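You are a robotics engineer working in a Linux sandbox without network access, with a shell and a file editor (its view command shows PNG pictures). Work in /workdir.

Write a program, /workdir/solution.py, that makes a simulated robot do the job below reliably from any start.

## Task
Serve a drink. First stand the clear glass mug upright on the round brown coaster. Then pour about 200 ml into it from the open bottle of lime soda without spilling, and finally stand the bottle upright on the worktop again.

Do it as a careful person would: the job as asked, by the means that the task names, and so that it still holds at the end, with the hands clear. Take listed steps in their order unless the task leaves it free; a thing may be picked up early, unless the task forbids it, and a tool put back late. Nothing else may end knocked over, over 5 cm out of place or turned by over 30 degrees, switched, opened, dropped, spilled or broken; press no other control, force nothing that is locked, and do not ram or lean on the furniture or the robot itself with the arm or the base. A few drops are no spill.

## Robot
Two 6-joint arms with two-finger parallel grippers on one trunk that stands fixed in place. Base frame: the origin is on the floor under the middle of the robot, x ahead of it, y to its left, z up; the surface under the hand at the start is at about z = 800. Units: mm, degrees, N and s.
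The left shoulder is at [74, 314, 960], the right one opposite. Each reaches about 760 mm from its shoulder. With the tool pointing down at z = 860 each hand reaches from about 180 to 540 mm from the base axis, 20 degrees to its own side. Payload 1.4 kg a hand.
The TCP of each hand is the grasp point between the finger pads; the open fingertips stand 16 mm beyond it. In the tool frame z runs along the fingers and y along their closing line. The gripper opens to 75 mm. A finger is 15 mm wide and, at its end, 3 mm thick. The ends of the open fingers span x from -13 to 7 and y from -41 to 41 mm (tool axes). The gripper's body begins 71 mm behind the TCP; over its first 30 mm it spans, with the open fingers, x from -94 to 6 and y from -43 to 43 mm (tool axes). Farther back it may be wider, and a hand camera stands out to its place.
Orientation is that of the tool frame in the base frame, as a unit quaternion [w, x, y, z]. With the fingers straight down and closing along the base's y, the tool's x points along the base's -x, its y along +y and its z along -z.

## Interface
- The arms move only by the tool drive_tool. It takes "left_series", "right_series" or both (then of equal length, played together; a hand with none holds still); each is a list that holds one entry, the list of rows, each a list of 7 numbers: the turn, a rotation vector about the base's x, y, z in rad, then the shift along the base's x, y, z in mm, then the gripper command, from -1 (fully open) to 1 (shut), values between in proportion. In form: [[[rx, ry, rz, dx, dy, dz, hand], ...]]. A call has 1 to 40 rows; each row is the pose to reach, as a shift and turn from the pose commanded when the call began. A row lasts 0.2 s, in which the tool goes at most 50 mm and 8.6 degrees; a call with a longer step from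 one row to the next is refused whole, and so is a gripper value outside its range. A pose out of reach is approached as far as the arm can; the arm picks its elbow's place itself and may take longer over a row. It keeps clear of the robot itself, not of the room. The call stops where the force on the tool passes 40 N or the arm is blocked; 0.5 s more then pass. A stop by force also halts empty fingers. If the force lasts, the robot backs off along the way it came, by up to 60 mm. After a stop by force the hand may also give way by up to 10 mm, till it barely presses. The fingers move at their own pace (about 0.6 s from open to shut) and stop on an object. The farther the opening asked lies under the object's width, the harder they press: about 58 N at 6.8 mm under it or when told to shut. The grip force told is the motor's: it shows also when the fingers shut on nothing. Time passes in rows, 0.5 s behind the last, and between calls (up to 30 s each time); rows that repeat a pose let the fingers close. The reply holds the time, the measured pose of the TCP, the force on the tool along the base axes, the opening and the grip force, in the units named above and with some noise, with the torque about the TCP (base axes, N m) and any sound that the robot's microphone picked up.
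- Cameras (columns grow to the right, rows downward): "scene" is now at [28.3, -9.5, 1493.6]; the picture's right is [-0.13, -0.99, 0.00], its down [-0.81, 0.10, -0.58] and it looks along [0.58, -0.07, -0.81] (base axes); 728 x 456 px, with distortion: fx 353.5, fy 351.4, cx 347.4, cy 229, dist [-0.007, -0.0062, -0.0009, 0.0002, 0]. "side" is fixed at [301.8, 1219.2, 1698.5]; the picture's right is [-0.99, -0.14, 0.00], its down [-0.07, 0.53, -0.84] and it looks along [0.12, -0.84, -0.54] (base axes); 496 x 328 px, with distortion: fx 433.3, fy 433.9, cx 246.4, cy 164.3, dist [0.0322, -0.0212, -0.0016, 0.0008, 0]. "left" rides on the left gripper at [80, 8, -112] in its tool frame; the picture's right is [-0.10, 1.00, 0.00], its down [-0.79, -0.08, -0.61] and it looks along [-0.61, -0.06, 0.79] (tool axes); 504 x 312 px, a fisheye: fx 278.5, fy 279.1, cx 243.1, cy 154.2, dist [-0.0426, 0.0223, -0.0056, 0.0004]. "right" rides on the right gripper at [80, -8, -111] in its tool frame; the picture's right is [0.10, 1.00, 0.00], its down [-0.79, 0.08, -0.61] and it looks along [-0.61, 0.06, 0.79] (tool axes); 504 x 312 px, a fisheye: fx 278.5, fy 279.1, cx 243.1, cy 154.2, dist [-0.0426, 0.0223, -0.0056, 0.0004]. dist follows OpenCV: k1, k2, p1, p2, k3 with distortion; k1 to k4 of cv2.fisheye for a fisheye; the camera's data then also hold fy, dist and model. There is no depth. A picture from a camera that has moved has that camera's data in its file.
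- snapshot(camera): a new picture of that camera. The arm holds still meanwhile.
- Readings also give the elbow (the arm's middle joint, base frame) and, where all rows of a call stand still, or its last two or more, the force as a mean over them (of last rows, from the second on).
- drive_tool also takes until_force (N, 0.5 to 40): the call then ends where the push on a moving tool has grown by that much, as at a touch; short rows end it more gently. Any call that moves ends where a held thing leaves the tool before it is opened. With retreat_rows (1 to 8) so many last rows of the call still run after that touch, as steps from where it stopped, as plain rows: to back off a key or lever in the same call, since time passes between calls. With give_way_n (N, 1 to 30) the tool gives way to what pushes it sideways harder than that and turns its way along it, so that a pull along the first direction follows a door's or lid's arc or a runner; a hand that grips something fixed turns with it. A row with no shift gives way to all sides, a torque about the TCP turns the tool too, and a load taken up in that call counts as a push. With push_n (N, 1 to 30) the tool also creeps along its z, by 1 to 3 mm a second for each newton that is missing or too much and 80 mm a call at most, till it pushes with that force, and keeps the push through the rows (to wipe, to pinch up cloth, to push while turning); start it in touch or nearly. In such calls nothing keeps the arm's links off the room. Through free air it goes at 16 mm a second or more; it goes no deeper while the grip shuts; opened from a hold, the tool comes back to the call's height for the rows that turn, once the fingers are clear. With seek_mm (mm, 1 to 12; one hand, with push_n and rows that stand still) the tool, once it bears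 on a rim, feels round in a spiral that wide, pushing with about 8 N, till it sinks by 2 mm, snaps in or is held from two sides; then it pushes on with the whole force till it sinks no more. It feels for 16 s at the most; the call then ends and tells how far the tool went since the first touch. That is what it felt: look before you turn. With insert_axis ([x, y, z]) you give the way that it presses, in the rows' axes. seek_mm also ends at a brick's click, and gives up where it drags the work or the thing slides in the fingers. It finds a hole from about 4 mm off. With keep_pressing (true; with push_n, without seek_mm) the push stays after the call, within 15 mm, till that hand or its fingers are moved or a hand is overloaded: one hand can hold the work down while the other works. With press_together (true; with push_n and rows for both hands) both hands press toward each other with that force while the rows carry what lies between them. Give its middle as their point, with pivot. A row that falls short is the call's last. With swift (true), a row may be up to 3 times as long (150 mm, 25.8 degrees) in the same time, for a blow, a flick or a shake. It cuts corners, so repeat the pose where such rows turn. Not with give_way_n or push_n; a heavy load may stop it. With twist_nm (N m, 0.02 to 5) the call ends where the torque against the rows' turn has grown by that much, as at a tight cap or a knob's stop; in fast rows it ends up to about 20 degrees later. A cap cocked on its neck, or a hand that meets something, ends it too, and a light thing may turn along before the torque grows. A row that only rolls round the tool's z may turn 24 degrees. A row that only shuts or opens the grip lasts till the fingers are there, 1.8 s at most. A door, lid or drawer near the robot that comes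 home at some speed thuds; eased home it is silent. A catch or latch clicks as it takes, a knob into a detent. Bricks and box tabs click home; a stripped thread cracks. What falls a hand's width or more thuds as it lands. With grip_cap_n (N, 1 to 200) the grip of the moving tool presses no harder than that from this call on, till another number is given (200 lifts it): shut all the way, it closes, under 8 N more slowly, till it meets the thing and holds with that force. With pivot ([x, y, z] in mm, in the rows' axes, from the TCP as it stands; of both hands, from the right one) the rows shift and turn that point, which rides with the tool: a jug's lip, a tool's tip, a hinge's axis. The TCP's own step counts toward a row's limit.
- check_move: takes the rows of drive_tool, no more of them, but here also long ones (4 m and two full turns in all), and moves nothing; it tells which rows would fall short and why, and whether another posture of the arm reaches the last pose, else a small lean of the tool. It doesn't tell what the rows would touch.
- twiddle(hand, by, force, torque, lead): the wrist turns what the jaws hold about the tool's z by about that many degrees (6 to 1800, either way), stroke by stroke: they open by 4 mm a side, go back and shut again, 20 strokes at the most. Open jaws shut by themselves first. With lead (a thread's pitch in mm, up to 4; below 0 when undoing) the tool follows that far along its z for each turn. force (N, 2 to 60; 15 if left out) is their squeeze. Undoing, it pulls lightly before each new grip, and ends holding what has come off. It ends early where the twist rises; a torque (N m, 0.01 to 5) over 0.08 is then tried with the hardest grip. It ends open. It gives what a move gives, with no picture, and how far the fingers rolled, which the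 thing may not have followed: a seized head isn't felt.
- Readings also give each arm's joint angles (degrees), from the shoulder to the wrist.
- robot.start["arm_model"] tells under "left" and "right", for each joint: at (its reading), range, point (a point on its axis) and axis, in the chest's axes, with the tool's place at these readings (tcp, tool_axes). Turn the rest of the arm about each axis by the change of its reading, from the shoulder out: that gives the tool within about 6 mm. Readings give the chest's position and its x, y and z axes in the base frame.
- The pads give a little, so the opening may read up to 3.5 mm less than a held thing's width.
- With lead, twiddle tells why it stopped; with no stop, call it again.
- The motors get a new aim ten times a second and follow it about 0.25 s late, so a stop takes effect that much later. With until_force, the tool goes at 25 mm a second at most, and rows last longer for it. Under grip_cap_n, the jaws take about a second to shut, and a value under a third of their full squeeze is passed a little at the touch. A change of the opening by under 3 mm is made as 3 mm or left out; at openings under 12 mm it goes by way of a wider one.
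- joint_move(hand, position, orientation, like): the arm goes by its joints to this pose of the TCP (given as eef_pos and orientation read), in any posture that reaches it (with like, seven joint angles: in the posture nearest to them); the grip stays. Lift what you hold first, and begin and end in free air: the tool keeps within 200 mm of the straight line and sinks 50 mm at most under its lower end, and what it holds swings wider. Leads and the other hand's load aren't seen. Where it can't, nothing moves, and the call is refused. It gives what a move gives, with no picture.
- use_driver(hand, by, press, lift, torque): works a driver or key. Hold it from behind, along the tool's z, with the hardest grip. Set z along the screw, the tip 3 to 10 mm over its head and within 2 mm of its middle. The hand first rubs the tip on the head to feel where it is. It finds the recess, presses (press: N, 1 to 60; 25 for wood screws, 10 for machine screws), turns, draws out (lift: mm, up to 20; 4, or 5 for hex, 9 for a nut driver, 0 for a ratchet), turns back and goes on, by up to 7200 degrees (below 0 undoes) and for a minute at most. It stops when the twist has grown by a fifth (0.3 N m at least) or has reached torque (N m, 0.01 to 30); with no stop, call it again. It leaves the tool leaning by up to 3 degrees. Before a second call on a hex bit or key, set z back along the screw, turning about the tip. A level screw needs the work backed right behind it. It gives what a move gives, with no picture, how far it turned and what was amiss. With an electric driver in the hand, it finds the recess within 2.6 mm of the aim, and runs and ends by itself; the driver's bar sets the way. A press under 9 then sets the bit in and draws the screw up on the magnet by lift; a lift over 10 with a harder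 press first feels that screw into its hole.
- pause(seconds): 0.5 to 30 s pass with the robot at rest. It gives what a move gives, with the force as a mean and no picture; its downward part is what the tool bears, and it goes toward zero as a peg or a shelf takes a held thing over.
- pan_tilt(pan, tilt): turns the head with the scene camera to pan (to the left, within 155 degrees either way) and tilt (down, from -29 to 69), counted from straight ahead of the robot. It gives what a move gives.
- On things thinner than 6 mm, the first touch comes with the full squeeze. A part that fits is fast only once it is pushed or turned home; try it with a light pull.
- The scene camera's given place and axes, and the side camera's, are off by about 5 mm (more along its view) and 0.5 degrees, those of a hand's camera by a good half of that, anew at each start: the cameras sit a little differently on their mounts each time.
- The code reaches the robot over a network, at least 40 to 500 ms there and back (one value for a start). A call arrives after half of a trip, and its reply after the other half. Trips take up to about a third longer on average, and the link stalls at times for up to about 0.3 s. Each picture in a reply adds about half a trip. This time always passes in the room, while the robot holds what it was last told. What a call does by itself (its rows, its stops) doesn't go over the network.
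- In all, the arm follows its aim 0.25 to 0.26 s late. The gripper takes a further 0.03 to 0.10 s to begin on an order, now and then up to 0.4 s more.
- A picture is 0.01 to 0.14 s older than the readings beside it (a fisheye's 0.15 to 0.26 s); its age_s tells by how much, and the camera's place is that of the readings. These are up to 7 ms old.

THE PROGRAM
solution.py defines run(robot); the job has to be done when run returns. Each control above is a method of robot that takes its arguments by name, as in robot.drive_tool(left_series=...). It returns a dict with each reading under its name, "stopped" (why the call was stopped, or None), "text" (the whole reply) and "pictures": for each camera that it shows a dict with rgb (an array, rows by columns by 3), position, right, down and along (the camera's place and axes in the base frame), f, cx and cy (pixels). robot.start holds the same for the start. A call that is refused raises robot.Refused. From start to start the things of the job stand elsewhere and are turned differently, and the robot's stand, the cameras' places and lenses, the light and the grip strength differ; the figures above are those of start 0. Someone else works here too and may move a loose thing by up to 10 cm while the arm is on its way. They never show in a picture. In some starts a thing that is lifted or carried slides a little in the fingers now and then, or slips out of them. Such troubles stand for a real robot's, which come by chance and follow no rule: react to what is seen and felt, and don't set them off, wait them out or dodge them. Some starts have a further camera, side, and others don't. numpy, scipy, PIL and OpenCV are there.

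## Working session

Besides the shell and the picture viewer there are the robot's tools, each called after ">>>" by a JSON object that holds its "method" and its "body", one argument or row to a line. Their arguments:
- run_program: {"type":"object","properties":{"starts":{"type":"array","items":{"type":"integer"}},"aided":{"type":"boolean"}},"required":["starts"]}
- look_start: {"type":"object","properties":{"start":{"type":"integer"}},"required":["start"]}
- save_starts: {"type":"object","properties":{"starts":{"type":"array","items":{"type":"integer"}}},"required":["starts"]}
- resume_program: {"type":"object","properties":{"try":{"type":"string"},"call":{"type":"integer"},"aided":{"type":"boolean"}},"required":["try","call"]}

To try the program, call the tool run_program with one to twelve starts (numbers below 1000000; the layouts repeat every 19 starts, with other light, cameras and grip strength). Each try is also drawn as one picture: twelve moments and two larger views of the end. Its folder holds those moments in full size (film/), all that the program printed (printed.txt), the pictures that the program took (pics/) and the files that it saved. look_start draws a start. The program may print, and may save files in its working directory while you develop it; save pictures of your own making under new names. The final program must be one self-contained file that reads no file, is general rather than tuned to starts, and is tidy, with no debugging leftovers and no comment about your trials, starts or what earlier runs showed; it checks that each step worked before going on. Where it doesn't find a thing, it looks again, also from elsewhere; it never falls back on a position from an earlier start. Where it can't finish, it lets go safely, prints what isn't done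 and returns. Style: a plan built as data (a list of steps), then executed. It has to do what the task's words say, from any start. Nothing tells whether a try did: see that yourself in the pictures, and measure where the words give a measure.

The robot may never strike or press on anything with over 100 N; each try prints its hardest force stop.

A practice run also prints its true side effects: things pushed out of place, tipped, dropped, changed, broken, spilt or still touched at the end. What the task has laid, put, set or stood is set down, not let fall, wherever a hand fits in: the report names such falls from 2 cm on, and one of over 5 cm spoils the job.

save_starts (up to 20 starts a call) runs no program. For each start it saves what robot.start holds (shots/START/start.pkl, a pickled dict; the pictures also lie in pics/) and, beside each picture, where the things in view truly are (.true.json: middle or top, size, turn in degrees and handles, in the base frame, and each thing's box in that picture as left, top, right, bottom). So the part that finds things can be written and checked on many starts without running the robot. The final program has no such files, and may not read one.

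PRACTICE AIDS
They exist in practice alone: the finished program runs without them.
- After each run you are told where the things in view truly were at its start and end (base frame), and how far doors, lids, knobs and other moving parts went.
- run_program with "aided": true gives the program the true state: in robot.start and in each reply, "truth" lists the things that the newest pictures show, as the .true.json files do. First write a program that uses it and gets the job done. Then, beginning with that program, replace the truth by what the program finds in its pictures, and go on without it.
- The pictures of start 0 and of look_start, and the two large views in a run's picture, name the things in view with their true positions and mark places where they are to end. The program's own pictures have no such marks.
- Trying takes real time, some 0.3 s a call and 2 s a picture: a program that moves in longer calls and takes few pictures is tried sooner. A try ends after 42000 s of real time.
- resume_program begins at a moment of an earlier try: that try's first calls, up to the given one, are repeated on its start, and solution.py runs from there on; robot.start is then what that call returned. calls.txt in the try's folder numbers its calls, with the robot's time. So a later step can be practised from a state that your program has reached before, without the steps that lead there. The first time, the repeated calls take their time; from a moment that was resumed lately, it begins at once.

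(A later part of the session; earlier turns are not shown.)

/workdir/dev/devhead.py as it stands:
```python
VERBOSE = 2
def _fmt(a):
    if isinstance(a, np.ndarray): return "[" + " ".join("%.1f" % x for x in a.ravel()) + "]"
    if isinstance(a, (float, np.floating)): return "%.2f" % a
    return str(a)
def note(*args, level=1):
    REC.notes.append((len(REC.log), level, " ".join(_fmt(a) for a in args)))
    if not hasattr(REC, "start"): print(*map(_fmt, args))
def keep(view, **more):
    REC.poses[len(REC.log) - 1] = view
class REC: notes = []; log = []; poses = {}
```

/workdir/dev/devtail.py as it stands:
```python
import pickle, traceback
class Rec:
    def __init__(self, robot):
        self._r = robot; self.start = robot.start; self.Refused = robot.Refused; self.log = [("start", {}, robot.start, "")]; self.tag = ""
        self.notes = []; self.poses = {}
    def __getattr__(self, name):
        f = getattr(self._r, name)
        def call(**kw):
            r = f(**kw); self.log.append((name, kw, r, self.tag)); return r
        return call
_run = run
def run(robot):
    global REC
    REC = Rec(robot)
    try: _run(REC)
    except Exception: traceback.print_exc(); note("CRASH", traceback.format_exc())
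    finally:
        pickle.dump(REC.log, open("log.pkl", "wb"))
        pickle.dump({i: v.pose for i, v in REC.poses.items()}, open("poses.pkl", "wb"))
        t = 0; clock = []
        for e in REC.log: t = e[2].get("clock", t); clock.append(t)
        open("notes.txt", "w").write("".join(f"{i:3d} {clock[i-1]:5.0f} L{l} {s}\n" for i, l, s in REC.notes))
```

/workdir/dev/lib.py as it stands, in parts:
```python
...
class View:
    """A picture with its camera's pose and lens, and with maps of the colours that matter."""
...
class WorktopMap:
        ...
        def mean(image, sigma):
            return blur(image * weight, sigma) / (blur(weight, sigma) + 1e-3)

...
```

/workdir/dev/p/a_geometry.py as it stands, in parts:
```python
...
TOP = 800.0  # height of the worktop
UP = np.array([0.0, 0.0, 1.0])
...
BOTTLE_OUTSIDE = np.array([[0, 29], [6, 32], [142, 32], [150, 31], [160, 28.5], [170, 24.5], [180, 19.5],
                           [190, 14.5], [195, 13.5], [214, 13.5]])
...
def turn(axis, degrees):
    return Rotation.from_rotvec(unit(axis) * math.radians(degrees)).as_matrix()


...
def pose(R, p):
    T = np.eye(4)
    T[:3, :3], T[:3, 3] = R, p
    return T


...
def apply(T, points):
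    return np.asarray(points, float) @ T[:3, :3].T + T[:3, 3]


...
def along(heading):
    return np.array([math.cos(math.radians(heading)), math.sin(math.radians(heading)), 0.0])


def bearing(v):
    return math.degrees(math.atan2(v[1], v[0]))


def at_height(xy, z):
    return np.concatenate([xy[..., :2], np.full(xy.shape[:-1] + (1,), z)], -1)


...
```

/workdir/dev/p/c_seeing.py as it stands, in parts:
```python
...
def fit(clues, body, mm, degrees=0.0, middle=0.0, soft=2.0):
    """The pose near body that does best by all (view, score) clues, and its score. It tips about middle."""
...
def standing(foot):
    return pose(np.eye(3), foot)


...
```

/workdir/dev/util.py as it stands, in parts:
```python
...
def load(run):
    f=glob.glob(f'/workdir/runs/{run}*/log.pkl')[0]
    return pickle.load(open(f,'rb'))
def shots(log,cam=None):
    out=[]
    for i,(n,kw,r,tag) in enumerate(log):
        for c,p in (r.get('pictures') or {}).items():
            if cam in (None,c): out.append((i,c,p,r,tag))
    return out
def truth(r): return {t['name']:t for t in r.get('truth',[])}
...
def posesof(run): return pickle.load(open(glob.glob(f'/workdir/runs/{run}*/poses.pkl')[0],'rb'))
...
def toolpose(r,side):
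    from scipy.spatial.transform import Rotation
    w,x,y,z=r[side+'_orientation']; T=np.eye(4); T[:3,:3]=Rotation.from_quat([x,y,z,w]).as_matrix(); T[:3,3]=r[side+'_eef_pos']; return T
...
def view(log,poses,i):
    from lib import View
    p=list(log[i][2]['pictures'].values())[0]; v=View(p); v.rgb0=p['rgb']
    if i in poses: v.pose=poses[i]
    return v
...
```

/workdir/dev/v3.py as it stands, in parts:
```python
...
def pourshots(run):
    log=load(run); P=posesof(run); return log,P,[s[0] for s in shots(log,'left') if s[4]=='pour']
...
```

View /workdir/dev/m1.png

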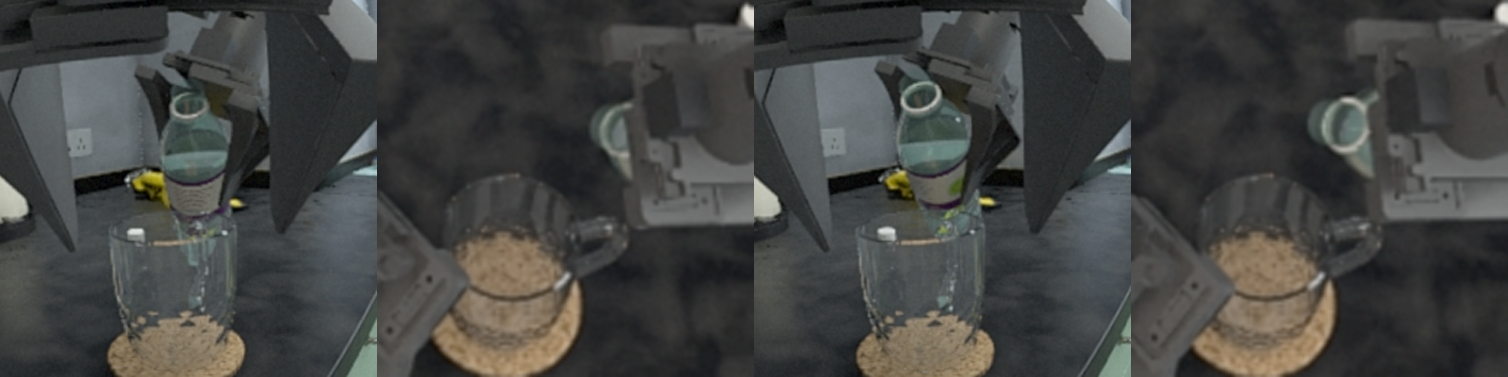

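```bash
cd /workdir/dev; cat > a9.py <<'EOF'
from v3 import *
g=np.mgrid[-32:32:1.5,-32:32:1.5,3:214:1.5].reshape(3,-1).T; g=g[np.hypot(g[:,0],g[:,1])<np.interp(g[:,2],*BOTTLE_OUTSIDE.T)-0.7]; dv=1.5**3/1000
for V0 in (380,440,500):
    row=[]
    for t in (30,50,65,75,80,85,88,92,95):
        h=g[:,2]*np.cos(np.radians(t))-g[:,0]*np.sin(np.radians(t)); lip=214*np.cos(np.radians(t))-12*np.sin(np.radians(t))
        V=max(min(V0,(h<lip+9).sum()*dv),V0-220); w=g[np.argsort(h)[:int(V/dv)]]; c=(w.mean(0)*V+[0,0,2500])/(V+25)
        row.append('%d:%3d '%(t,V)+'/'.join('%3.0f'%((V+25)/102*((c[2]-zg)*np.sin(np.radians(t))+c[0]*np.cos(np.radians(t)))) for zg in (80,85,90)))
    print(V0,' | '.join(row))
for s in (11,12,13,9,5,18):
    run=f'011_start{s}'; log,P,S=pourshots(run); out=[]
    T=truth(log[S[0]][2]); m=T['glass mug']; foot=np.array(m['centre'])-19.5*along(m['yaw']); d=bearing(foot-[74,-314,0])+75
    for i in S[:13:3]:
        b=truth(log[i][2])['bottle of lime soda']; R=turn(UP,d)@turn([0,1,0],b['tilt']); lip=np.array(b['centre'])+R@[12,0,107]-at_height(foot,900)
        out.append('%d:%s'%(b['tilt'],(lip@turn(UP,d)).round().astype(int)))
    print(s,*out)
EOF
python a9.py
```

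```text
380 30:380 -23/-33/-43 | 50:380 -33/-48/-63 | 65:380 -32/-50/-68 | 75:380 -19/-39/-58 | 80:380  -2/-21/-41 | 85:351  19/  0/-18 | 88:281  23/  8/ -7 | 92:186  31/ 20/ 10 | 95:160  42/ 33/ 24
440 30:440  -7/-19/-30 | 50:440 -10/-27/-44 | 65:440  -7/-28/-49 | 75:440   1/-21/-43 | 80:440  14/ -9/-31 | 85:351  19/  0/-18 | 88:281  23/  8/ -7 | 92:220  36/ 24/ 12 | 95:220  53/ 41/ 29
500 30:500  13/ -0/-13 | 50:500  20/  1/-19 | 65:500  27/  3/-20 | 75:496  31/  7/-18 | 80:450  17/ -6/-29 | 85:351  19/  0/-18 | 88:281  23/  8/ -7 | 92:280  46/ 31/ 16 | 95:280  62/ 48/ 33
11 65:[-1 -2 64] 73:[-1 -1 64] 78:[-3 -1 56] 84:[-3 -1 59] 58:[-6  0 75]
12 64:[-9  2 51] 73:[-7  3 38] 81:[-8  1 27] 87:[-9  2 20] 61:[-10   3  51]
13 65:[-6 -3 51] 74:[-7 -2 37] 83:[-10  -2  27] 89:[-11  -1  19] 91:[-10  -1  17]
9 65:[-4  1 51] 73:[-3  3 41] 79:[-3  2 34] 85:[-4  1 26] 60:[-7  1 54]
5 64:[-8 -4 54] 73:[-5 -3 43] 79:[-5 -4 33] 85:[-5 -6 28] 57:[-11  -6  53]
18 63:[-8  0 56] 72:[-6  0 44] 76:[-7  0 39] 80:[-7 -1 38] 86:[-7  0 31]
```

```bash
cd /workdir/dev; cat > a10.py <<'EOF'
from v3 import *
# mug in the hand at hover: fit against truth, relative to the coaster
for run in ('006','007','008','011_start12','011_start9','011_start11','011_start13','011_start5','011_start18'):
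    log=load(run); P=posesof(run); S=[s[0] for s in shots(log) if s[4].startswith('stand the mug')][:2]
    L,Sc=view(log,P,S[0]),view(log,P,S[1]); T=truth(log[S[1]][2]); m=T['glass mug']; co=at_height(np.array(T['coaster']['centre']),TOP)
    c0=[l for l in open(glob.glob(f'/workdir/runs/{run}*/notes.txt')[0]) if ' coaster [' in l][0]; c0=np.array([float(x) for x in re.findall(r'\[([-\d\. ]+)\]',c0)[0].split()])
    true=np.array(m['centre'])-19.5*along(m['yaw'])-47*UP-co
    st=log[0][2]; mount=np.linalg.inv(toolpose(st,'left'))@View(st['pictures']['left']).pose; H=L.pose@np.linalg.inv(mount)
    side=np.sign(H[:3,1]@(true+c0-H[:3,3])); guess=H[:3,3]+side*36*H[:3,1]-83*UP
    out=f'{run} true {true.round()} tilt {m["tilt"]} guess err {(guess-c0-true).round()}'
    for nm,cl in (('L',[(L,mug_score)]),('LS',[(L,mug_score),(Sc,mug_score)])):
        B,sc=fit(cl,standing(guess),(3,3,6),1.5,80); out+=f' | {nm} {(apply(B,47*UP)-47*UP-c0-true).round()} {np.degrees(np.arccos(B[2,2])):.0f} {sc:.2f}'
    print(out)
EOF
python a10.py
```

```text
006 true [-2. -4. 35.] tilt 1 guess err [-1.  2.  3.] | L [-1.  4. -1.] 1 0.57 | LS [ 2.  3. -2.] 1 0.43
007 true [-1. -3. 26.] tilt 1 guess err [3. 1. 1.] | L [ 3. -0.  1.] 2 0.53 | LS [-1.  4.  2.] 4 0.43
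008 true [-1. -9. 32.] tilt 1 guess err [-1.  1.  2.] | L [-7.  2. -0.] 2 0.64 | LS [-7.  2. -0.] 2 0.43
011_start12 true [ 2. -7. 15.] tilt 2 guess err [-3.  6. 15.] | L [-2.  3.  7.] 3 0.64 | LS [-1. -0.  6.] 2 0.59
011_start9 true [ 3.  5. 33.] tilt 2 guess err [-4. -7.  6.] | L [-3. -6.  4.] 3 0.75 | LS [-4. -4.  4.] 4 0.62
011_start11 true [ 1.  4. 29.] tilt 1 guess err [-3.  2.  2.] | L [-6.  2.  1.] 1 0.57 | LS [-7.  3.  1.] 1 0.48
011_start13 true [ 5.  6. 26.] tilt 1 guess err [-3.  1. -0.] | L [  3.  -5. -12.] 2 0.64 | LS [  2.  -4. -12.] 3 0.58
011_start5 true [ 0. -7. 32.] tilt 3 guess err [0. 4. 4.] | L [-1.  0.  1.] 5 0.58 | LS [-1.  2.  0.] 2 0.57
011_start18 true [ 8.  3. 32.] tilt 3 guess err [-7.  2.  6.] | L [  4.  -3. -12.] 2 0.52 | LS [ 5. -4. -8.] 6 0.57
```

```bash
cd /workdir/dev; ls; cat mk.sh; wc -l p/*.py; cat p/a_geometry.py p/b_camera.py
```

```text
a1.py
a10.py
a2.py
a3.py
a4.py
a5.py
a6.py
a7.py
a8.py
a9.py
base.py
devhead.py
devtail.py
e1.py
e2.py
e3.py
kin.py
lib.py
lib0.py
m1.png
m2.png
m3.png
mk.sh
mont.py
p
pp.sh
rec.py
reg.py
see.py
simple.py
t_reach.py
t_scene.py
tab.py
util.py
v1.py
v2.py
v3.py
x0.py
x1.py
x2.py
x3.py
#!/bin/bash
cd /workdir/dev
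cat p/[a-e]_*.py devhead.py > lib.py
if [ "$1" = final ]; then cat p/*.py | grep -v '#dev$' > ../solution.py; else cat p/*.py devhead.py devtail.py $1 > ../solution.py; cat p/*.py devhead.py > lib.py; fi
python -m py_compile ../solution.py
  109 p/a_geometry.py
  142 p/b_camera.py
  185 p/c_seeing.py
  173 p/d_arm.py
   71 p/e_clear.py
  553 p/f_job.py
 1233 total
"""Serve a drink: stand the mug on the coaster, pour 200 ml of soda into it, stand the bottle back.

The left hand carries the mug by its wall and then watches the level; the right hand pours.
Lengths are in mm, angles in degrees, and poses are 4 x 4 matrices in the frame of the head camera's
first picture, to which every other picture is aligned by the pattern of the worktop.
"""
import math
from collections import namedtuple

import cv2
import numpy as np
from scipy import ndimage, optimize
from scipy.spatial.transform import Rotation

SERVING = 200.0  # ml
TOP = 800.0  # height of the worktop
UP = np.array([0.0, 0.0, 1.0])

# The things, as rows of (height, radius).
COASTER_RADIUS, COASTER_HEIGHT = 50.0, 6.0
MUG_OUTSIDE = np.array([[0, 31.5], [6, 34.0], [16, 36.6], [29, 38.4], [43, 39.9], [94, 40.2]])
MUG_INSIDE = np.array([[7, 31.0], [16, 33.2], [29, 35.0], [43, 36.5], [94, 36.8]])
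MUG_HEIGHT, MUG_WALL_RADIUS = 94.0, 38.5
BOTTLE_OUTSIDE = np.array([[0, 29], [6, 32], [142, 32], [150, 31], [160, 28.5], [170, 24.5], [180, 19.5],
                           [190, 14.5], [195, 13.5], [214, 13.5]])
BOTTLE_HEIGHT, BOTTLE_RADIUS, MOUTH_RADIUS = 214.0, 32.2, 12.0
LABEL = (80.0, 94.0, 136.5, 141.0)  # edges of its two purple bands
NECK_RING = (196.0, 15.5)


class Trouble(Exception):
    """A step did not work."""


def require(condition, complaint):
    if not condition:
        raise Trouble(complaint)


# ---------------------------------------------------------------- geometry

def length(v):
    return np.linalg.norm(v, axis=-1)


def unit(v):
    v = np.asarray(v, float)
    return v / length(v)[..., None]


def turn(axis, degrees):
    return Rotation.from_rotvec(unit(axis) * math.radians(degrees)).as_matrix()


def rotvec(R):
    return Rotation.from_matrix(R).as_rotvec()


def pose(R, p):
    T = np.eye(4)
    T[:3, :3], T[:3, 3] = R, p
    return T


def shifted(T, by):
    return pose(T[:3, :3], T[:3, 3] + by)


def apply(T, points):
    return np.asarray(points, float) @ T[:3, :3].T + T[:3, 3]


def blend(A, B, share):
    R = Rotation.from_rotvec(share * rotvec(B[:3, :3] @ A[:3, :3].T)).as_matrix() @ A[:3, :3]
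    return pose(R, A[:3, 3] + share * (B[:3, 3] - A[:3, 3]))


def steps_between(A, B, mm, degrees):
    angle = math.degrees(length(rotvec(B[:3, :3] @ A[:3, :3].T)))
    return max(length(B[:3, 3] - A[:3, 3]) / mm, angle / degrees)


def eased(n):
    """n shares of a way that starts and ends slowly."""
    s = np.arange(1, n + 1) / n
    return s * s * (3 - 2 * s)


def aim(heading, pitch):
    """The tool pointing down, then swung up by pitch toward the heading."""
    return turn(UP, heading) @ turn([0, 1, 0], 180 - pitch)


def along(heading):
    return np.array([math.cos(math.radians(heading)), math.sin(math.radians(heading)), 0.0])


def bearing(v):
    return math.degrees(math.atan2(v[1], v[0]))


def at_height(xy, z):
    return np.concatenate([xy[..., :2], np.full(xy.shape[:-1] + (1,), z)], -1)


def apart(a, b):
    return length(a[..., :2] - b[..., :2])


# ---------------------------------------------------------------- cameras

def blur(image, sigma):
    return cv2.GaussianBlur(image, (0, 0), sigma)


def sample(image, pixels):
    """The image's values at any array of pixels; zero outside."""
    flat = np.asarray(pixels, np.float32).reshape(-1, 2)
    grid = np.resize(flat, (-(-len(flat) // 1024), 1024, 2))
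    return cv2.remap(image, grid, None, cv2.INTER_LINEAR).ravel()[:len(flat)].reshape(pixels.shape[:-1])


class View:
    """A picture with its camera's pose and lens, and with maps of the colours that matter."""

    def __init__(self, picture):
        axes = np.column_stack([picture[k] for k in ("right", "down", "along")])
        self.pose = pose(Rotation.from_matrix(axes).as_matrix(), picture["position"])
        self.focal = np.array([picture["f"], picture.get("fy", picture["f"])], float)
        self.centre = np.array([picture["cx"], picture["cy"]], float)
        self.dist = np.asarray(picture.get("dist", np.zeros(5)), float)
        self.fisheye = picture.get("model") == "fisheye"
        rgb = np.asarray(picture["rgb"], np.float32)
        self.grey = rgb.mean(2)
        smooth = blur(self.grey, 2)
        worktop = rgb[smooth <= np.percentile(smooth, 35)].mean(0) + 1e-3
        r, g, b = cv2.split(rgb * (worktop.mean() / worktop))
        total = blur(r + g + b, 0.6) + 2 * worktop.mean()
        self.light = np.log(total / (5 * worktop.mean()))
        self.green = blur(g - (r + b) / 2, 0.7) / total
        self.purple = np.maximum(blur(np.minimum(r - g, b - g), 0.5), 0) / 30
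        self.brown = np.maximum(blur(np.minimum(r - b, 2.5 * np.minimum(r - g, g - b)), 0.5), 0) / 40
        self.tan = 40 * self.brown / total
        self.white = np.minimum(np.minimum(r, g), b) / 100

    @property
    def eye(self):
        return self.pose[:3, 3]

    def scale(self, point):
        """Pixels per mm at a point."""
        return self.focal[0] / length(point - self.eye)

    def project(self, points):
        q, k = (points - self.eye) @ self.pose[:3, :3], self.dist
        if self.fisheye:
            r = np.hypot(q[..., 0], q[..., 1]) + 1e-9
            angle = np.minimum(np.arctan2(r, q[..., 2]), 1.6)
            s = angle * angle
            xy = q[..., :2] * (angle * (1 + s * (k[0] + s * (k[1] + s * (k[2] + s * k[3])))) / r)[..., None]
        else:
            x, y = (np.clip(q[..., i] / np.maximum(q[..., 2], 1.0), -1.6, 1.6) for i in (0, 1))
            s = x * x + y * y
            radial = 1 + s * (k[0] + s * (k[1] + s * k[4]))
            xy = np.stack([x * radial + 2 * k[2] * x * y + k[3] * (s + 2 * x * x),
                           y * radial + 2 * k[3] * x * y + k[2] * (s + 2 * y * y)], -1)
        return xy * self.focal + self.centre

    def beside(self, image, curves, *offsets):
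        """The image's values along curves, so many pixels to the left of their run."""
        pixels = self.project(curves)
        run = np.gradient(pixels, axis=-2) + 1e-9
        left = unit(np.stack([run[..., 1], -run[..., 0]], -1))
        inside = ((pixels > 3) & (pixels < np.array(image.shape[::-1]) - 4)).all(-1)
        return [sample(image, pixels + offset * left) * inside for offset in offsets]

    def edge(self, image, curves, width):
        left, right = self.beside(image, curves, width, -width)
        return left - right

    def ridge(self, image, curves, width):
        left, middle, right = self.beside(image, curves, width, 0, -width)
        return middle - (left + right) / 2


class WorktopMap:
    """The mottling of the worktop as seen from above, by which other views are aligned."""
    STEP = 2.0
    POINTS = at_height(np.moveaxis(np.mgrid[200:1000:STEP, -640:720:STEP], 0, -1), TOP)

    def __init__(self, view):
        self.pattern = self.mottling(view)[0]

    def mottling(self, view):
        flat = sample(blur(view.grey, 0.8) + 1, view.project(self.POINTS))
        valid = (flat > 1) & (unit(view.eye - self.POINTS)[..., 2] > 0.3)
        if valid.any():
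            valid = ndimage.binary_erosion(valid & (flat < 2.2 * np.percentile(flat[valid], 20)), iterations=3)
        weight = valid.astype(np.float32)

        def mean(image, sigma):
            return blur(image * weight, sigma) / (blur(weight, sigma) + 1e-3)

        band = mean(flat, 1.3) - mean(flat, 8)
        return np.clip(band / (np.sqrt(mean(band * band, 15)) + 0.1), -2.5, 2.5) * weight, valid

    def rays(self, view, spacing):
        band, valid = (a[::spacing, ::spacing] for a in self.mottling(view))
        return self.POINTS[::spacing, ::spacing][valid] - view.eye, band[valid]

    def read(self, pattern, eye, rays):
        xy = eye[..., :2] + rays[..., :2] * ((TOP - eye[..., 2]) / np.minimum(rays[..., 2], -1))[..., None]
        return sample(pattern, ((xy - self.POINTS[0, 0, :2]) / self.STEP)[..., ::-1])

    def align(self, view, within):
        """Corrects the view's pose by up to so many degrees; tells whether the patterns matched."""
        given, soft = view.pose, blur(self.pattern, 2.0)
        rays, values = self.rays(view, 5)
        if len(values) < 150:
            return False
        angles = np.radians(np.arange(-within, within + 0.1, 1.5))
        turns = Rotation.from_rotvec(np.stack(np.meshgrid(*[angles] * 3), -1).reshape(-1, 3)).as_matrix()
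        ahead = 130 * given[:3, 2]
        eyes = view.eye + ahead - turns @ ahead
        turned = rays.astype(np.float32) @ turns.transpose(0, 2, 1).astype(np.float32)
        best = np.argmax(self.read(soft, eyes[:, None].astype(np.float32), turned) @ values)
        view.pose = pose(turns[best] @ given[:3, :3], eyes[best])
        for pattern in (1.3 * soft, self.pattern, self.pattern):
            rays, values = self.rays(view, 2)

            def misfit(x):
                found = self.read(pattern, view.eye + x[3:], Rotation.from_rotvec(x[:3] / 200).apply(rays))
                return np.r_[0.8 * found - values, x / 3]

            def slopes(x):
                return np.column_stack([misfit(x + step) - misfit(x - step) for step in np.eye(6) / 2])

            x = optimize.least_squares(misfit, np.zeros(6), slopes, loss="cauchy", f_scale=0.8, x_scale=5.0,
                                       max_nfev=15).x
            view.pose = pose(Rotation.from_rotvec(x[:3] / 200).as_matrix() @ view.pose[:3, :3], view.eye + x[3:])
        rays, values = self.rays(view, 2)
        found = self.read(self.pattern, view.eye, rays)
        shared = found != 0
        likeness = np.corrcoef(found[shared], values[shared])[0, 1] if shared.sum() > 300 else 0.0
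        matched = likeness > 0.3 and likeness * math.sqrt(shared.sum()) > 30
        note("align", round(likeness, 2), shared.sum(), matched)  #dev
        if not matched:
            view.pose = given
        return matched
```

```bash
cd /workdir/dev; cat p/c_seeing.py
```

```text
# ---------------------------------------------------------------- finding things

class Outlines:
    """The visible curves of a round body, for many trial poses at once. Angle 0 faces the camera."""

    def __init__(self, view, feet, axes):
        self.feet, self.axes = feet[:, None], np.broadcast_to(axes, feet.shape)[:, None]
        to_eye = view.eye - self.feet
        self.eye_height = (to_eye * self.axes).sum(-1)
        across = to_eye - self.eye_height[..., None] * self.axes
        self.eye_distance, self.near = length(across), unit(across)
        self.right = np.cross(self.axes, self.near)
        self.scale = view.scale((self.feet + 60 * self.axes).mean((0, 1)))

    def at(self, z, radius, angle):
        z, radius, angle = (np.asarray(a, float)[..., None] for a in (z, radius, angle))
        return self.feet + z * self.axes + radius * (np.cos(angle) * self.near + np.sin(angle) * self.right)

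    def arc(self, z, radius, start, end, n=20):
        return self.at(z, radius, np.radians(np.linspace(start, end, n)))

    def flank(self, profile, low, high, side, n=14):
        z = np.linspace(low, high, n)[::side]
        below, radius, above = (np.interp(z + dz, *profile.T) for dz in (-3, 0, 3))
        cosine = (radius + (above - below) / 6 * (self.eye_height - z)) / self.eye_distance
        return self.at(z, radius, side * np.arccos(np.clip(cosine, -0.9, 0.9)))


def squashed(values):
    """The mean along each curve, with no single value counting for more than 1."""
    return (values / np.sqrt(1 + values * values)).mean(-1)


def coaster_score(view, shape, soft):
    width = 1.5 + soft
    brown = blur(view.brown, 0.5 * width)
    edges = shape.arc(1, COASTER_RADIUS, -85, 85), shape.arc(COASTER_HEIGHT, COASTER_RADIUS, 95, 265)
    return np.mean([squashed(view.edge(brown, curve, width)) for curve in edges], 0)


def mug_score(view, shape, soft):
    """Glass is a little lighter than the worktop behind it and paler than the coaster; its rim is a fine line."""
    width = max(1.3, 1.6 * shape.scale) + soft
    light, tan = blur(view.light, 0.45 * width), blur(view.tan, 0.45 * width)
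    near_rim, far_rim = (shape.arc(MUG_HEIGHT - 1.5, MUG_WALL_RADIUS, start, start + 180) for start in (-90, 90))
    parts = [np.tanh(np.abs(view.ridge(light, near_rim, 1.3 * width)) / 0.05).mean(1),
             np.tanh(view.ridge(light, far_rim, 1.3 * width) / 0.05).mean(1)]
    for curve, inset in ((shape.flank(MUG_OUTSIDE, 8, 88, 1), width), (shape.flank(MUG_OUTSIDE, 8, 88, -1), width),
                         (shape.arc(2, 32.2, -75, 75, 14), width), (far_rim, 0)):
        (lit, unlit), (pale, brown) = (view.beside(image, curve, inset, inset - 2 * width) for image in (light, tan))
        on_coaster = np.clip(np.maximum(pale, brown) / 0.04 - 0.5, 0, 1)
        parts.append((on_coaster * np.tanh((brown - pale) / 0.03)
                      + (1 - on_coaster) * np.tanh((lit - unlit) / 0.1)).mean(1))
    return np.mean(parts, 0)


def clear_mug_score(view, shape, soft):
    """The mug among other round things: the dark worktop shows through it."""
    inside = view.beside(view.light, shape.at(np.linspace(50, 85, 12), 25, np.tile([-1.5, 3.1, 1.5], 4)), 0)[0]
    return mug_score(view, shape, soft) - np.clip(np.median(inside, 1) - 0.8, 0, 1)


def label_score(view, shape, soft):
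    """The bottle from afar, by the purple and white of its label."""
    width = 1.3 + soft
    purple, white = blur(view.purple, 0.5 * width), blur(view.white, 0.5 * width)
    parts = [sign * squashed(view.edge(purple, shape.arc(z, BOTTLE_RADIUS, -68, 68, 16), width))
             for z, sign in zip(LABEL, (1, -1, 1, -1))]
    for image, low, high in ((purple, *LABEL[:2]), (white, *LABEL[1:3])):
        parts.append(sum(squashed(view.edge(image, shape.flank(BOTTLE_OUTSIDE, low + 2, high - 2, side, 8), width))
                         for side in (1, -1)))
    parts.append(2 * squashed(view.ridge(white, shape.arc(*NECK_RING, -100, 100), max(4 * shape.scale, 1.5) + soft)))
    return np.mean(parts, 0)


def bottle_score(view, shape, soft):
    """The bottle from close by: the label's bands, both flanks and the white ring on the neck."""
    width = 1.2 + soft
    light, green = blur(view.light, 0.4 * width), blur(view.green, 0.4 * width)
    parts = []
    for z, sign, colour in zip(LABEL, (-1, 1, -1, 1), (1, 0.5, 0.5, 1)):
        band = shape.arc(z, BOTTLE_RADIUS, -70, 70)
        parts.append(sign * (squashed(view.edge(light, band, width) / 0.5)
                             + colour * squashed(view.edge(green, band, width) / 0.06)))
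    for low, high in ((55, 140), (142, 190)):
        for side in (1, -1):
            flank = shape.flank(BOTTLE_OUTSIDE, low, high, side, 16)
            parts.append(squashed(np.hypot(view.edge(light, flank, width) / 0.4, view.edge(green, flank, width) / 0.04)))
    parts.append(squashed(view.ridge(light, shape.arc(*NECK_RING, -100, 100), max(3.5 * shape.scale, 1.5) + soft) / 0.3))
    return np.mean(parts, 0)


def ring_score(view, shape, soft):
    """The white ring on the bottle's neck, seen from the mouth's side."""
    width = max(2.6 * shape.scale, 1.5) + soft
    ring = shape.arc(NECK_RING[0], NECK_RING[1] - 0.7, 0, 350, 36)
    return squashed(view.ridge(blur(view.white, 0.3 * width), ring, width) / 0.25)


def climb(score, spread, rounds, n):
    """The cross-entropy method round zero; score(trials, soft) is asked for ever sharper answers."""
    random = np.random.default_rng(0)
    x, scatter = np.zeros(len(spread)), np.diag(np.square(spread)).astype(float)
    for k in range(rounds):
        trials = np.vstack([x, random.multivariate_normal(x, scatter, n, check_valid="ignore")])
        best = trials[np.argsort(-score(trials, max(0.0, 1 - k / (0.6 * rounds))))[:n // 7]]
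        scatter = 0.25 * scatter + 0.75 * (best - x).T @ (best - x) / len(best)
        x = best.mean(0)
    return x, float(score(x[None], 0.0)[0])


def fit(clues, body, mm, degrees=0.0, middle=0.0, soft=2.0):
    """The pose near body that does best by all (view, score) clues, and its score. It tips about middle."""
    def placed(x):
        axes = unit(np.column_stack([np.radians(x[:, 3:]), np.ones(len(x))])) @ body[:3, :3].T
        return body[:3, 3] + middle * (body[:3, 2] - axes) + x[:, :3], axes

    def total(x, share):
        return np.mean([score(view, Outlines(view, *placed(x)), soft * share) for view, score in clues], 0)

    spread = np.r_[np.broadcast_to(mm, 3), degrees, degrees]
    x, value = climb(total, spread, *((14, 200) if degrees else (8, 80)))
    (foot,), (axis,) = placed(x[None])
    return pose(Rotation.from_rotvec(np.cross(body[:3, 2], axis)).as_matrix() @ body[:3, :3], foot), value


def standing(foot):
    return pose(np.eye(3), foot)


def search(view, score, near, within, avoid=()):
    """Where a thing stands best within so many mm of a place and off the avoided places, and its score."""
    spacing = np.clip(2.6 / view.scale(near), 3.0, 6.0)
    offsets = np.moveaxis(np.mgrid[-within:within:spacing, -within:within:spacing], 0, -1)
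    feet = at_height(near[:2] + offsets, near[2])
    free = (length(offsets) < within) & (feet[..., 0] > 250) & (feet[..., 0] < 760)
    for place, radius in avoid:
        free &= apart(feet, place) > radius
    values = np.full(free.shape, -1.0)
    values[free] = score(view, Outlines(view, feet[free], UP), 0.4 * spacing * view.scale(near))
    peaks = free & (values == ndimage.maximum_filter(values, 9))
    fits = [fit([(view, score)], standing(foot), (3, 3, 0), soft=0.6)
            for foot in feet[peaks][np.argsort(-values[peaks])[:3]]]
    body, value = max(fits, key=lambda found: found[1])
    return body[:3, 3], value


def handle_bearing(view, foot):
    """The direction in which the mug's handle stands out as a light loop."""
    bearings = np.arange(0, 360, 6.0)
    t = np.linspace(0.25, math.pi - 0.25, 16)[:, None]
    loops = np.array([foot + (42 + 32 * np.sin(t) ** 0.7) * along(b) + (56 + 23 * np.cos(t)) * UP for b in bearings])
    scale = view.scale(foot + 56 * UP)
    glints = blur(np.abs(blur(view.light, 0.8 * scale) - blur(view.light, 2.5 * scale)), 1.5 * scale)
    body = view.project(Outlines(view, foot[None], UP).at(np.repeat([5, MUG_HEIGHT], 24), np.repeat([36, 43], 24),
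                                                          np.radians(np.arange(48) * 15.0))[0])
    outside = np.ones_like(glints)
    cv2.fillConvexPoly(outside, cv2.convexHull(np.rint(body).astype(np.int32)), 0)
    shown = view.beside(outside, loops, 0)[0]
    values = squashed((view.beside(glints, loops, 0)[0] - 0.02) * shown / 0.04)
    return bearings[np.argmax(values)], values.max()


LEVELS = np.arange(13, 90, 0.5)


def far_wall(view, foot):
    """How light the mug's far wall looks, as a row of values for each of the LEVELS."""
    shape = Outlines(view, foot[None], UP)
    wall = np.vstack([shape.arc(z, np.interp(z, *MUG_INSIDE.T), 125, 235, 31) for z in LEVELS])
    return sample(view.light, view.project(wall))


def millilitres(wall, empty_wall):
    """What the mug holds: behind the soda, its far wall looks lighter than it did before."""
    lighter = np.median(wall - empty_wall, 1)
    full = max(0.7 * np.percentile(lighter, 90), 0.2)
    evidence = np.cumsum(np.clip(lighter, 0, full) - full / 2)
    if evidence.max() <= 0:
        return 0.0
    z = np.linspace(MUG_INSIDE[0, 0], LEVELS[np.argmax(evidence)], 50)
    note("level", z[-1], "full", full)  #dev
    return math.pi * np.mean(np.interp(z, *MUG_INSIDE.T) ** 2) * (z[-1] - z[0]) / 1000
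```

```bash
cd /workdir/dev; cat p/d_arm.py p/e_clear.py
```

```text
# ---------------------------------------------------------------- arms

class Chain:
    """The kinematics of one arm, in radians."""
    MARGINS = np.radians([[10, -10], [10, -10], [24, -8], [6, -6], [12, -12], [8, -8]])

    def __init__(self, start, side):
        model = start["arm_model"][side]
        joints = [i for i, axis in enumerate(model["axis"]) if np.any(axis)]
        chest = pose(np.array(start["chest axes"], float).T, start["chest position"])
        self.home, self.limits = np.radians(model["at"])[joints], np.radians(model["range"])[joints]
        self.points = apply(chest, np.array(model["point"])[joints])
        self.axes = unit(np.array(model["axis"])[joints] @ chest[:3, :3].T)
        self.tool = chest @ pose(Rotation.from_matrix(np.array(model["tool_axes"]).T).as_matrix(), model["tcp"])

    def forward(self, q):
        """The tool's pose, and each joint's place and axis."""
        T, points, axes = np.eye(4), [], []
        turns = Rotation.from_rotvec(self.axes * (q - self.home)[:, None]).as_matrix()
        for R, point, axis in zip(turns, self.points, self.axes):
            points.append(apply(T, point))
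            axes.append(T[:3, :3] @ axis)
            T = T @ pose(R, point - R @ point)
        return T @ self.tool, np.array(points), np.array(axes)

    def solve(self, target, q, limits=None):
        """The joint angles near q for a tool pose, and whether they reach it."""
        for _ in range(25):
            T, points, axes = self.forward(q)
            miss = np.r_[target[:3, 3] - T[:3, 3], 200 * rotvec(target[:3, :3] @ T[:3, :3].T)]
            if length(miss) < 0.05:
                break
            J = np.vstack([np.cross(axes, T[:3, 3] - points).T, 200 * axes.T])
            move = J.T @ np.linalg.solve(J @ J.T + 25 * np.eye(6), miss)
            q = np.clip(q + move * min(1, 0.4 / np.abs(move).max()), *(self.limits if limits is None else limits).T)
        return q, length(miss) < 1

    def reaches(self, path):
        q = self.home
        for target in path:
            q, reached = self.solve(target, q, self.limits + self.MARGINS)
            if not reached:
                return False
        return True


Load = namedtuple("Load", "weight centre")  # N, and the centre of mass in the tool's frame
NO_LOAD = Load(0.0, np.zeros(3))


class Arm:
    """One arm with soft joints: commands lead the goal by the joints' sag and friction."""
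    STIFFNESS = np.array([80, 80, 80, 10, 10, 10]) * 1000.0  # N mm / rad
    FRICTION = np.radians([0.3, 0.35, 0.4, 0.45, 0.2, 0.1])
    OPEN = 75.0

    def __init__(self, robot, side):
        self.robot, self.side = robot, side
        self.chain = Chain(robot.start, side)
        self.shoulder = self.chain.points[0]
        self.take(robot.start)
        self.command, self.q = self.reading, self.chain.home
        self.mount = np.linalg.inv(self.reading) @ View(robot.start["pictures"][side]).pose
        self.twist, self.shift = np.eye(3), np.zeros(3)  # from the reading to the true pose
        self.lead, self.trim = np.zeros(6), np.zeros(6)
        self.opening, self.load = self.OPEN, NO_LOAD

    def take(self, reply):
        w, x, y, z = reply[self.side + "_orientation"]
        self.reading = pose(Rotation.from_quat([x, y, z, w]).as_matrix(), reply[self.side + "_eef_pos"])
        self.gap = reply[self.side + "_finger_gap"]

    @property
    def pose(self):
        return pose(self.reading[:3, :3] @ self.twist, self.reading[:3, 3] + self.shift)

    def as_read(self, T):
        return pose(T[:3, :3] @ self.twist.T, T[:3, 3] - self.shift)

    def reaches(self, *path):
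        return self.chain.reaches([self.as_read(T) for T in path])

    def heading_to(self, point):
        return bearing(point - self.shoulder)

    def look(self, worktop=None):
        """A picture from the hand; aligned with the worktop, it tells where the hand truly is."""
        view = View(self.robot.snapshot(camera=self.side)["pictures"][self.side])
        view.pose = self.pose @ self.mount
        if worktop and worktop.align(view, within=3 if self.shift.any() else 9):
            true = view.pose @ np.linalg.inv(self.mount)
            self.twist, self.shift = self.reading[:3, :3].T @ true[:3, :3], true[:3, 3] - self.reading[:3, 3]
            note(self.side, "twist", np.degrees(rotvec(self.twist)), "shift", self.shift)  #dev
        keep(view)  #dev
        return view

    def drive(self, commands, **options):
        """Plays commanded poses, one a row."""
        rows = []
        for before, after in zip([self.command] + commands, commands):
            n = math.ceil(steps_between(before, after, 45, 8) + 1e-6)
            rows += [blend(before, after, (k + 1) / n) for k in range(n)]
        grip = 1 - 2 * self.opening / self.OPEN
        for first in range(0, len(rows), 40):
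            part, origin = rows[first:first + 40], self.command
            series = [[*rotvec(T[:3, :3] @ origin[:3, :3].T).tolist(), *(T[:3, 3] - origin[:3, 3]).tolist(), grip]
                      for T in part]
            reply = self.robot.drive_tool(**{self.side + "_series": [series]}, **options)
            self.take(reply)
            self.command = self.reading if reply["stopped"] else part[-1]
            if "left the tool" in (reply["stopped"] or ""):
                self.load = NO_LOAD
            require(not reply["stopped"], reply["stopped"])

    def follow(self, path, borne=1.0):
        """Moves through true poses, bearing these shares of the load."""
        q, commands = self.chain.solve(self.reading, self.q)[0], []
        for goal, share in zip(path, np.broadcast_to(borne, len(path))):
            before, q = q, self.chain.solve(self.as_read(goal), q)[0]
            self.lead = np.clip(self.lead + 2 * (q - before), -self.FRICTION, self.FRICTION)
            T, points, axes = self.chain.forward(q)
            torque = self.load.weight * np.cross(axes, apply(T, self.load.centre) - points)[:, 2]
            commands.append(self.chain.forward(q + self.lead + share * (torque / self.STIFFNESS + self.trim))[0])
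        self.q = q
        self.drive(commands)
        note(self.side, "err", self.pose[:3, 3] - path[-1][:3, 3], np.degrees(rotvec(self.pose[:3, :3] @ path[-1][:3, :3].T)), "trim", np.degrees(self.trim), level=2)  #dev

    def line_to(self, goal, speed, bow=np.zeros(3)):
        """The path to a goal at up to speed mm a row, bowed out by a vector in its middle."""
        start = self.pose
        n = int(1.5 * (steps_between(start, goal, speed, speed / 5) + 2 * length(bow) / speed)) + 1
        return [shifted(blend(start, goal, s), 4 * s * (1 - s) * bow) for s in eased(n)]

    def move(self, goal, speed=30):
        if self.load is NO_LOAD:
            self.trim = np.zeros(6)
        self.follow(self.line_to(goal, speed))

    def settle(self, goal, within):
        """Takes out what is left of the way to a goal in free air."""
        for _ in range(3):
            if steps_between(self.pose, goal, within, within / 2) < 1:
                break
            wanted, reached = (self.chain.solve(T, self.q)[0] for T in (self.as_read(goal), self.reading))
            self.trim += np.clip(0.8 * (wanted - reached), -0.02, 0.02)
            self.follow([blend(self.pose, goal, 0.5), goal])

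    def fingers(self, opening, **options):
        self.opening = opening
        self.drive([self.command] * 4, **options)

    def lift(self, load, height):
        """Takes up the load's weight where it stands, then raises it."""
        start = self.pose
        self.load, self.trim = load, np.zeros(6)
        self.follow([shifted(start, s * height * UP) for s in np.r_[0, 0, eased(6)]], np.r_[0.4, 0.8, np.ones(6)])
        self.settle(shifted(start, height * UP), 4)

    def set_down(self, rest):
        """Lowers the load to about this pose of the tool, till the surface below bears it."""
        way = self.line_to(rest, 5)
        fading = 1 - eased(8)
        self.follow(way + [shifted(rest, -5 * (1 - s) * UP) for s in fading], np.r_[np.ones(len(way)), fading])
        self.load, self.trim = NO_LOAD, np.zeros(6)
        for _ in range(3):
            hanging = self.pose[2, 3] < rest[2, 3] - 6
            rest = pose(rest[:3, :3], at_height(self.pose[:3, 3], self.pose[2, 3] - 3))
            self.move(rest, 5)
            if not hanging:
                return
        raise Trouble("nothing bears the load")


# ---------------------------------------------------------------- clearance

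# Obstacles as stacks of cylinders (bottom, top, radius); the mug's handle may point anywhere.
MUG_BULK = ((0, MUG_HEIGHT, 40), (28, 78, 79), (28, 84, 70))
BOTTLE_BULK = ((0, 160, 32), (160, 185, 27), (185, BOTTLE_HEIGHT, 17))


def hand_balls(opening):
    """The hand, its wrist and its camera as balls (x, y, z, radius) in the tool's frame."""
    balls = [(x, y, -82, 27) for x in (-14, -44, -74) for y in (-20, 20)]
    balls += [(-44, 0, -125, 34), (-44, 0, -166, 45), (20, 0, -98, 20), (55, 0, -108, 20), (89, 0, -119, 19)]
    for side in (-1, 1):
        balls += [(x, side * (opening / 2 + y), z, r)
                  for x, y, z, r in ((0, 2, 10, 8), (-8, 5, -6, 14), (-6, 10, -26, 16), (-34, 10, -26, 16))]
        balls += [(x, side * (opening / 2 + 15), -51, 21) for x in (-8, -43, -78)]
    return np.array(balls, float)


def ring_balls(profile, held):
    """Points round a held thing with this profile, as balls in the tool's frame."""
    points = [r * along(angle) + z * UP for z, r in profile for angle in range(0, 360, 20)]
    return at_radius(apply(held, points), 0.0)


def at_radius(points, radius):
    return np.column_stack([points, np.full(len(points), radius)])


def clearance(path, balls, obstacles, floor=TOP):
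    """The least distance of the balls, carried along a path, from the worktop and from (foot, bulk) obstacles."""
    points = np.array([apply(T, balls[:, :3]) for T in path])
    distances = [points[..., 2] - floor]
    for foot, bulk in obstacles:
        out, up = apart(points, foot), points[..., 2] - foot[2]
        for bottom, top, radius in bulk:
            distances.append(np.hypot(np.maximum(out - radius, 0), np.maximum(np.maximum(bottom - up, up - top), 0)))
    return float((np.min(distances, 0) - balls[:, 3]).min())


def best_of(options, room, enough, complaint):
    """The first option that leaves enough room, or else the roomiest."""
    tried = []
    for option in options:
        tried.append((room(option), option))
        if tried[-1][0] >= enough:
            break
    most, option = max(tried, key=lambda t: t[0])
    note("room", round(most), "option", len(tried), level=2)  #dev
    require(most > 3, complaint)
    return option


def travel(arm, goal, obstacles, carried=None, speed=30):
    """Moves to a goal round the obstacles; what is carried (as balls) stays low."""
    balls = hand_balls(arm.gap) if carried is None else np.vstack([hand_balls(arm.gap), carried])
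    way = goal[:3, 3] - arm.pose[:3, 3]
    aside = along(bearing(way) + 90)
    bows = [np.zeros(3)] + [size * direction for size in (40, 80, 120, 170)
                            for direction in ((UP, aside, -aside) if carried is None else (aside, -aside))]

    def room(bow):
        path = arm.line_to(goal, 20, bow)
        return clearance(path, balls, obstacles) if not bow.any() or arm.reaches(*path[::3]) else 0

    at_ends = clearance([arm.pose, goal], balls, obstacles)
    bow = best_of(bows, room, min(25, at_ends - 3), "there is no free way") if at_ends > 6 else bows[0]
    if carried is None:
        arm.trim = np.zeros(6)
    arm.follow(arm.line_to(goal, speed, bow))
```

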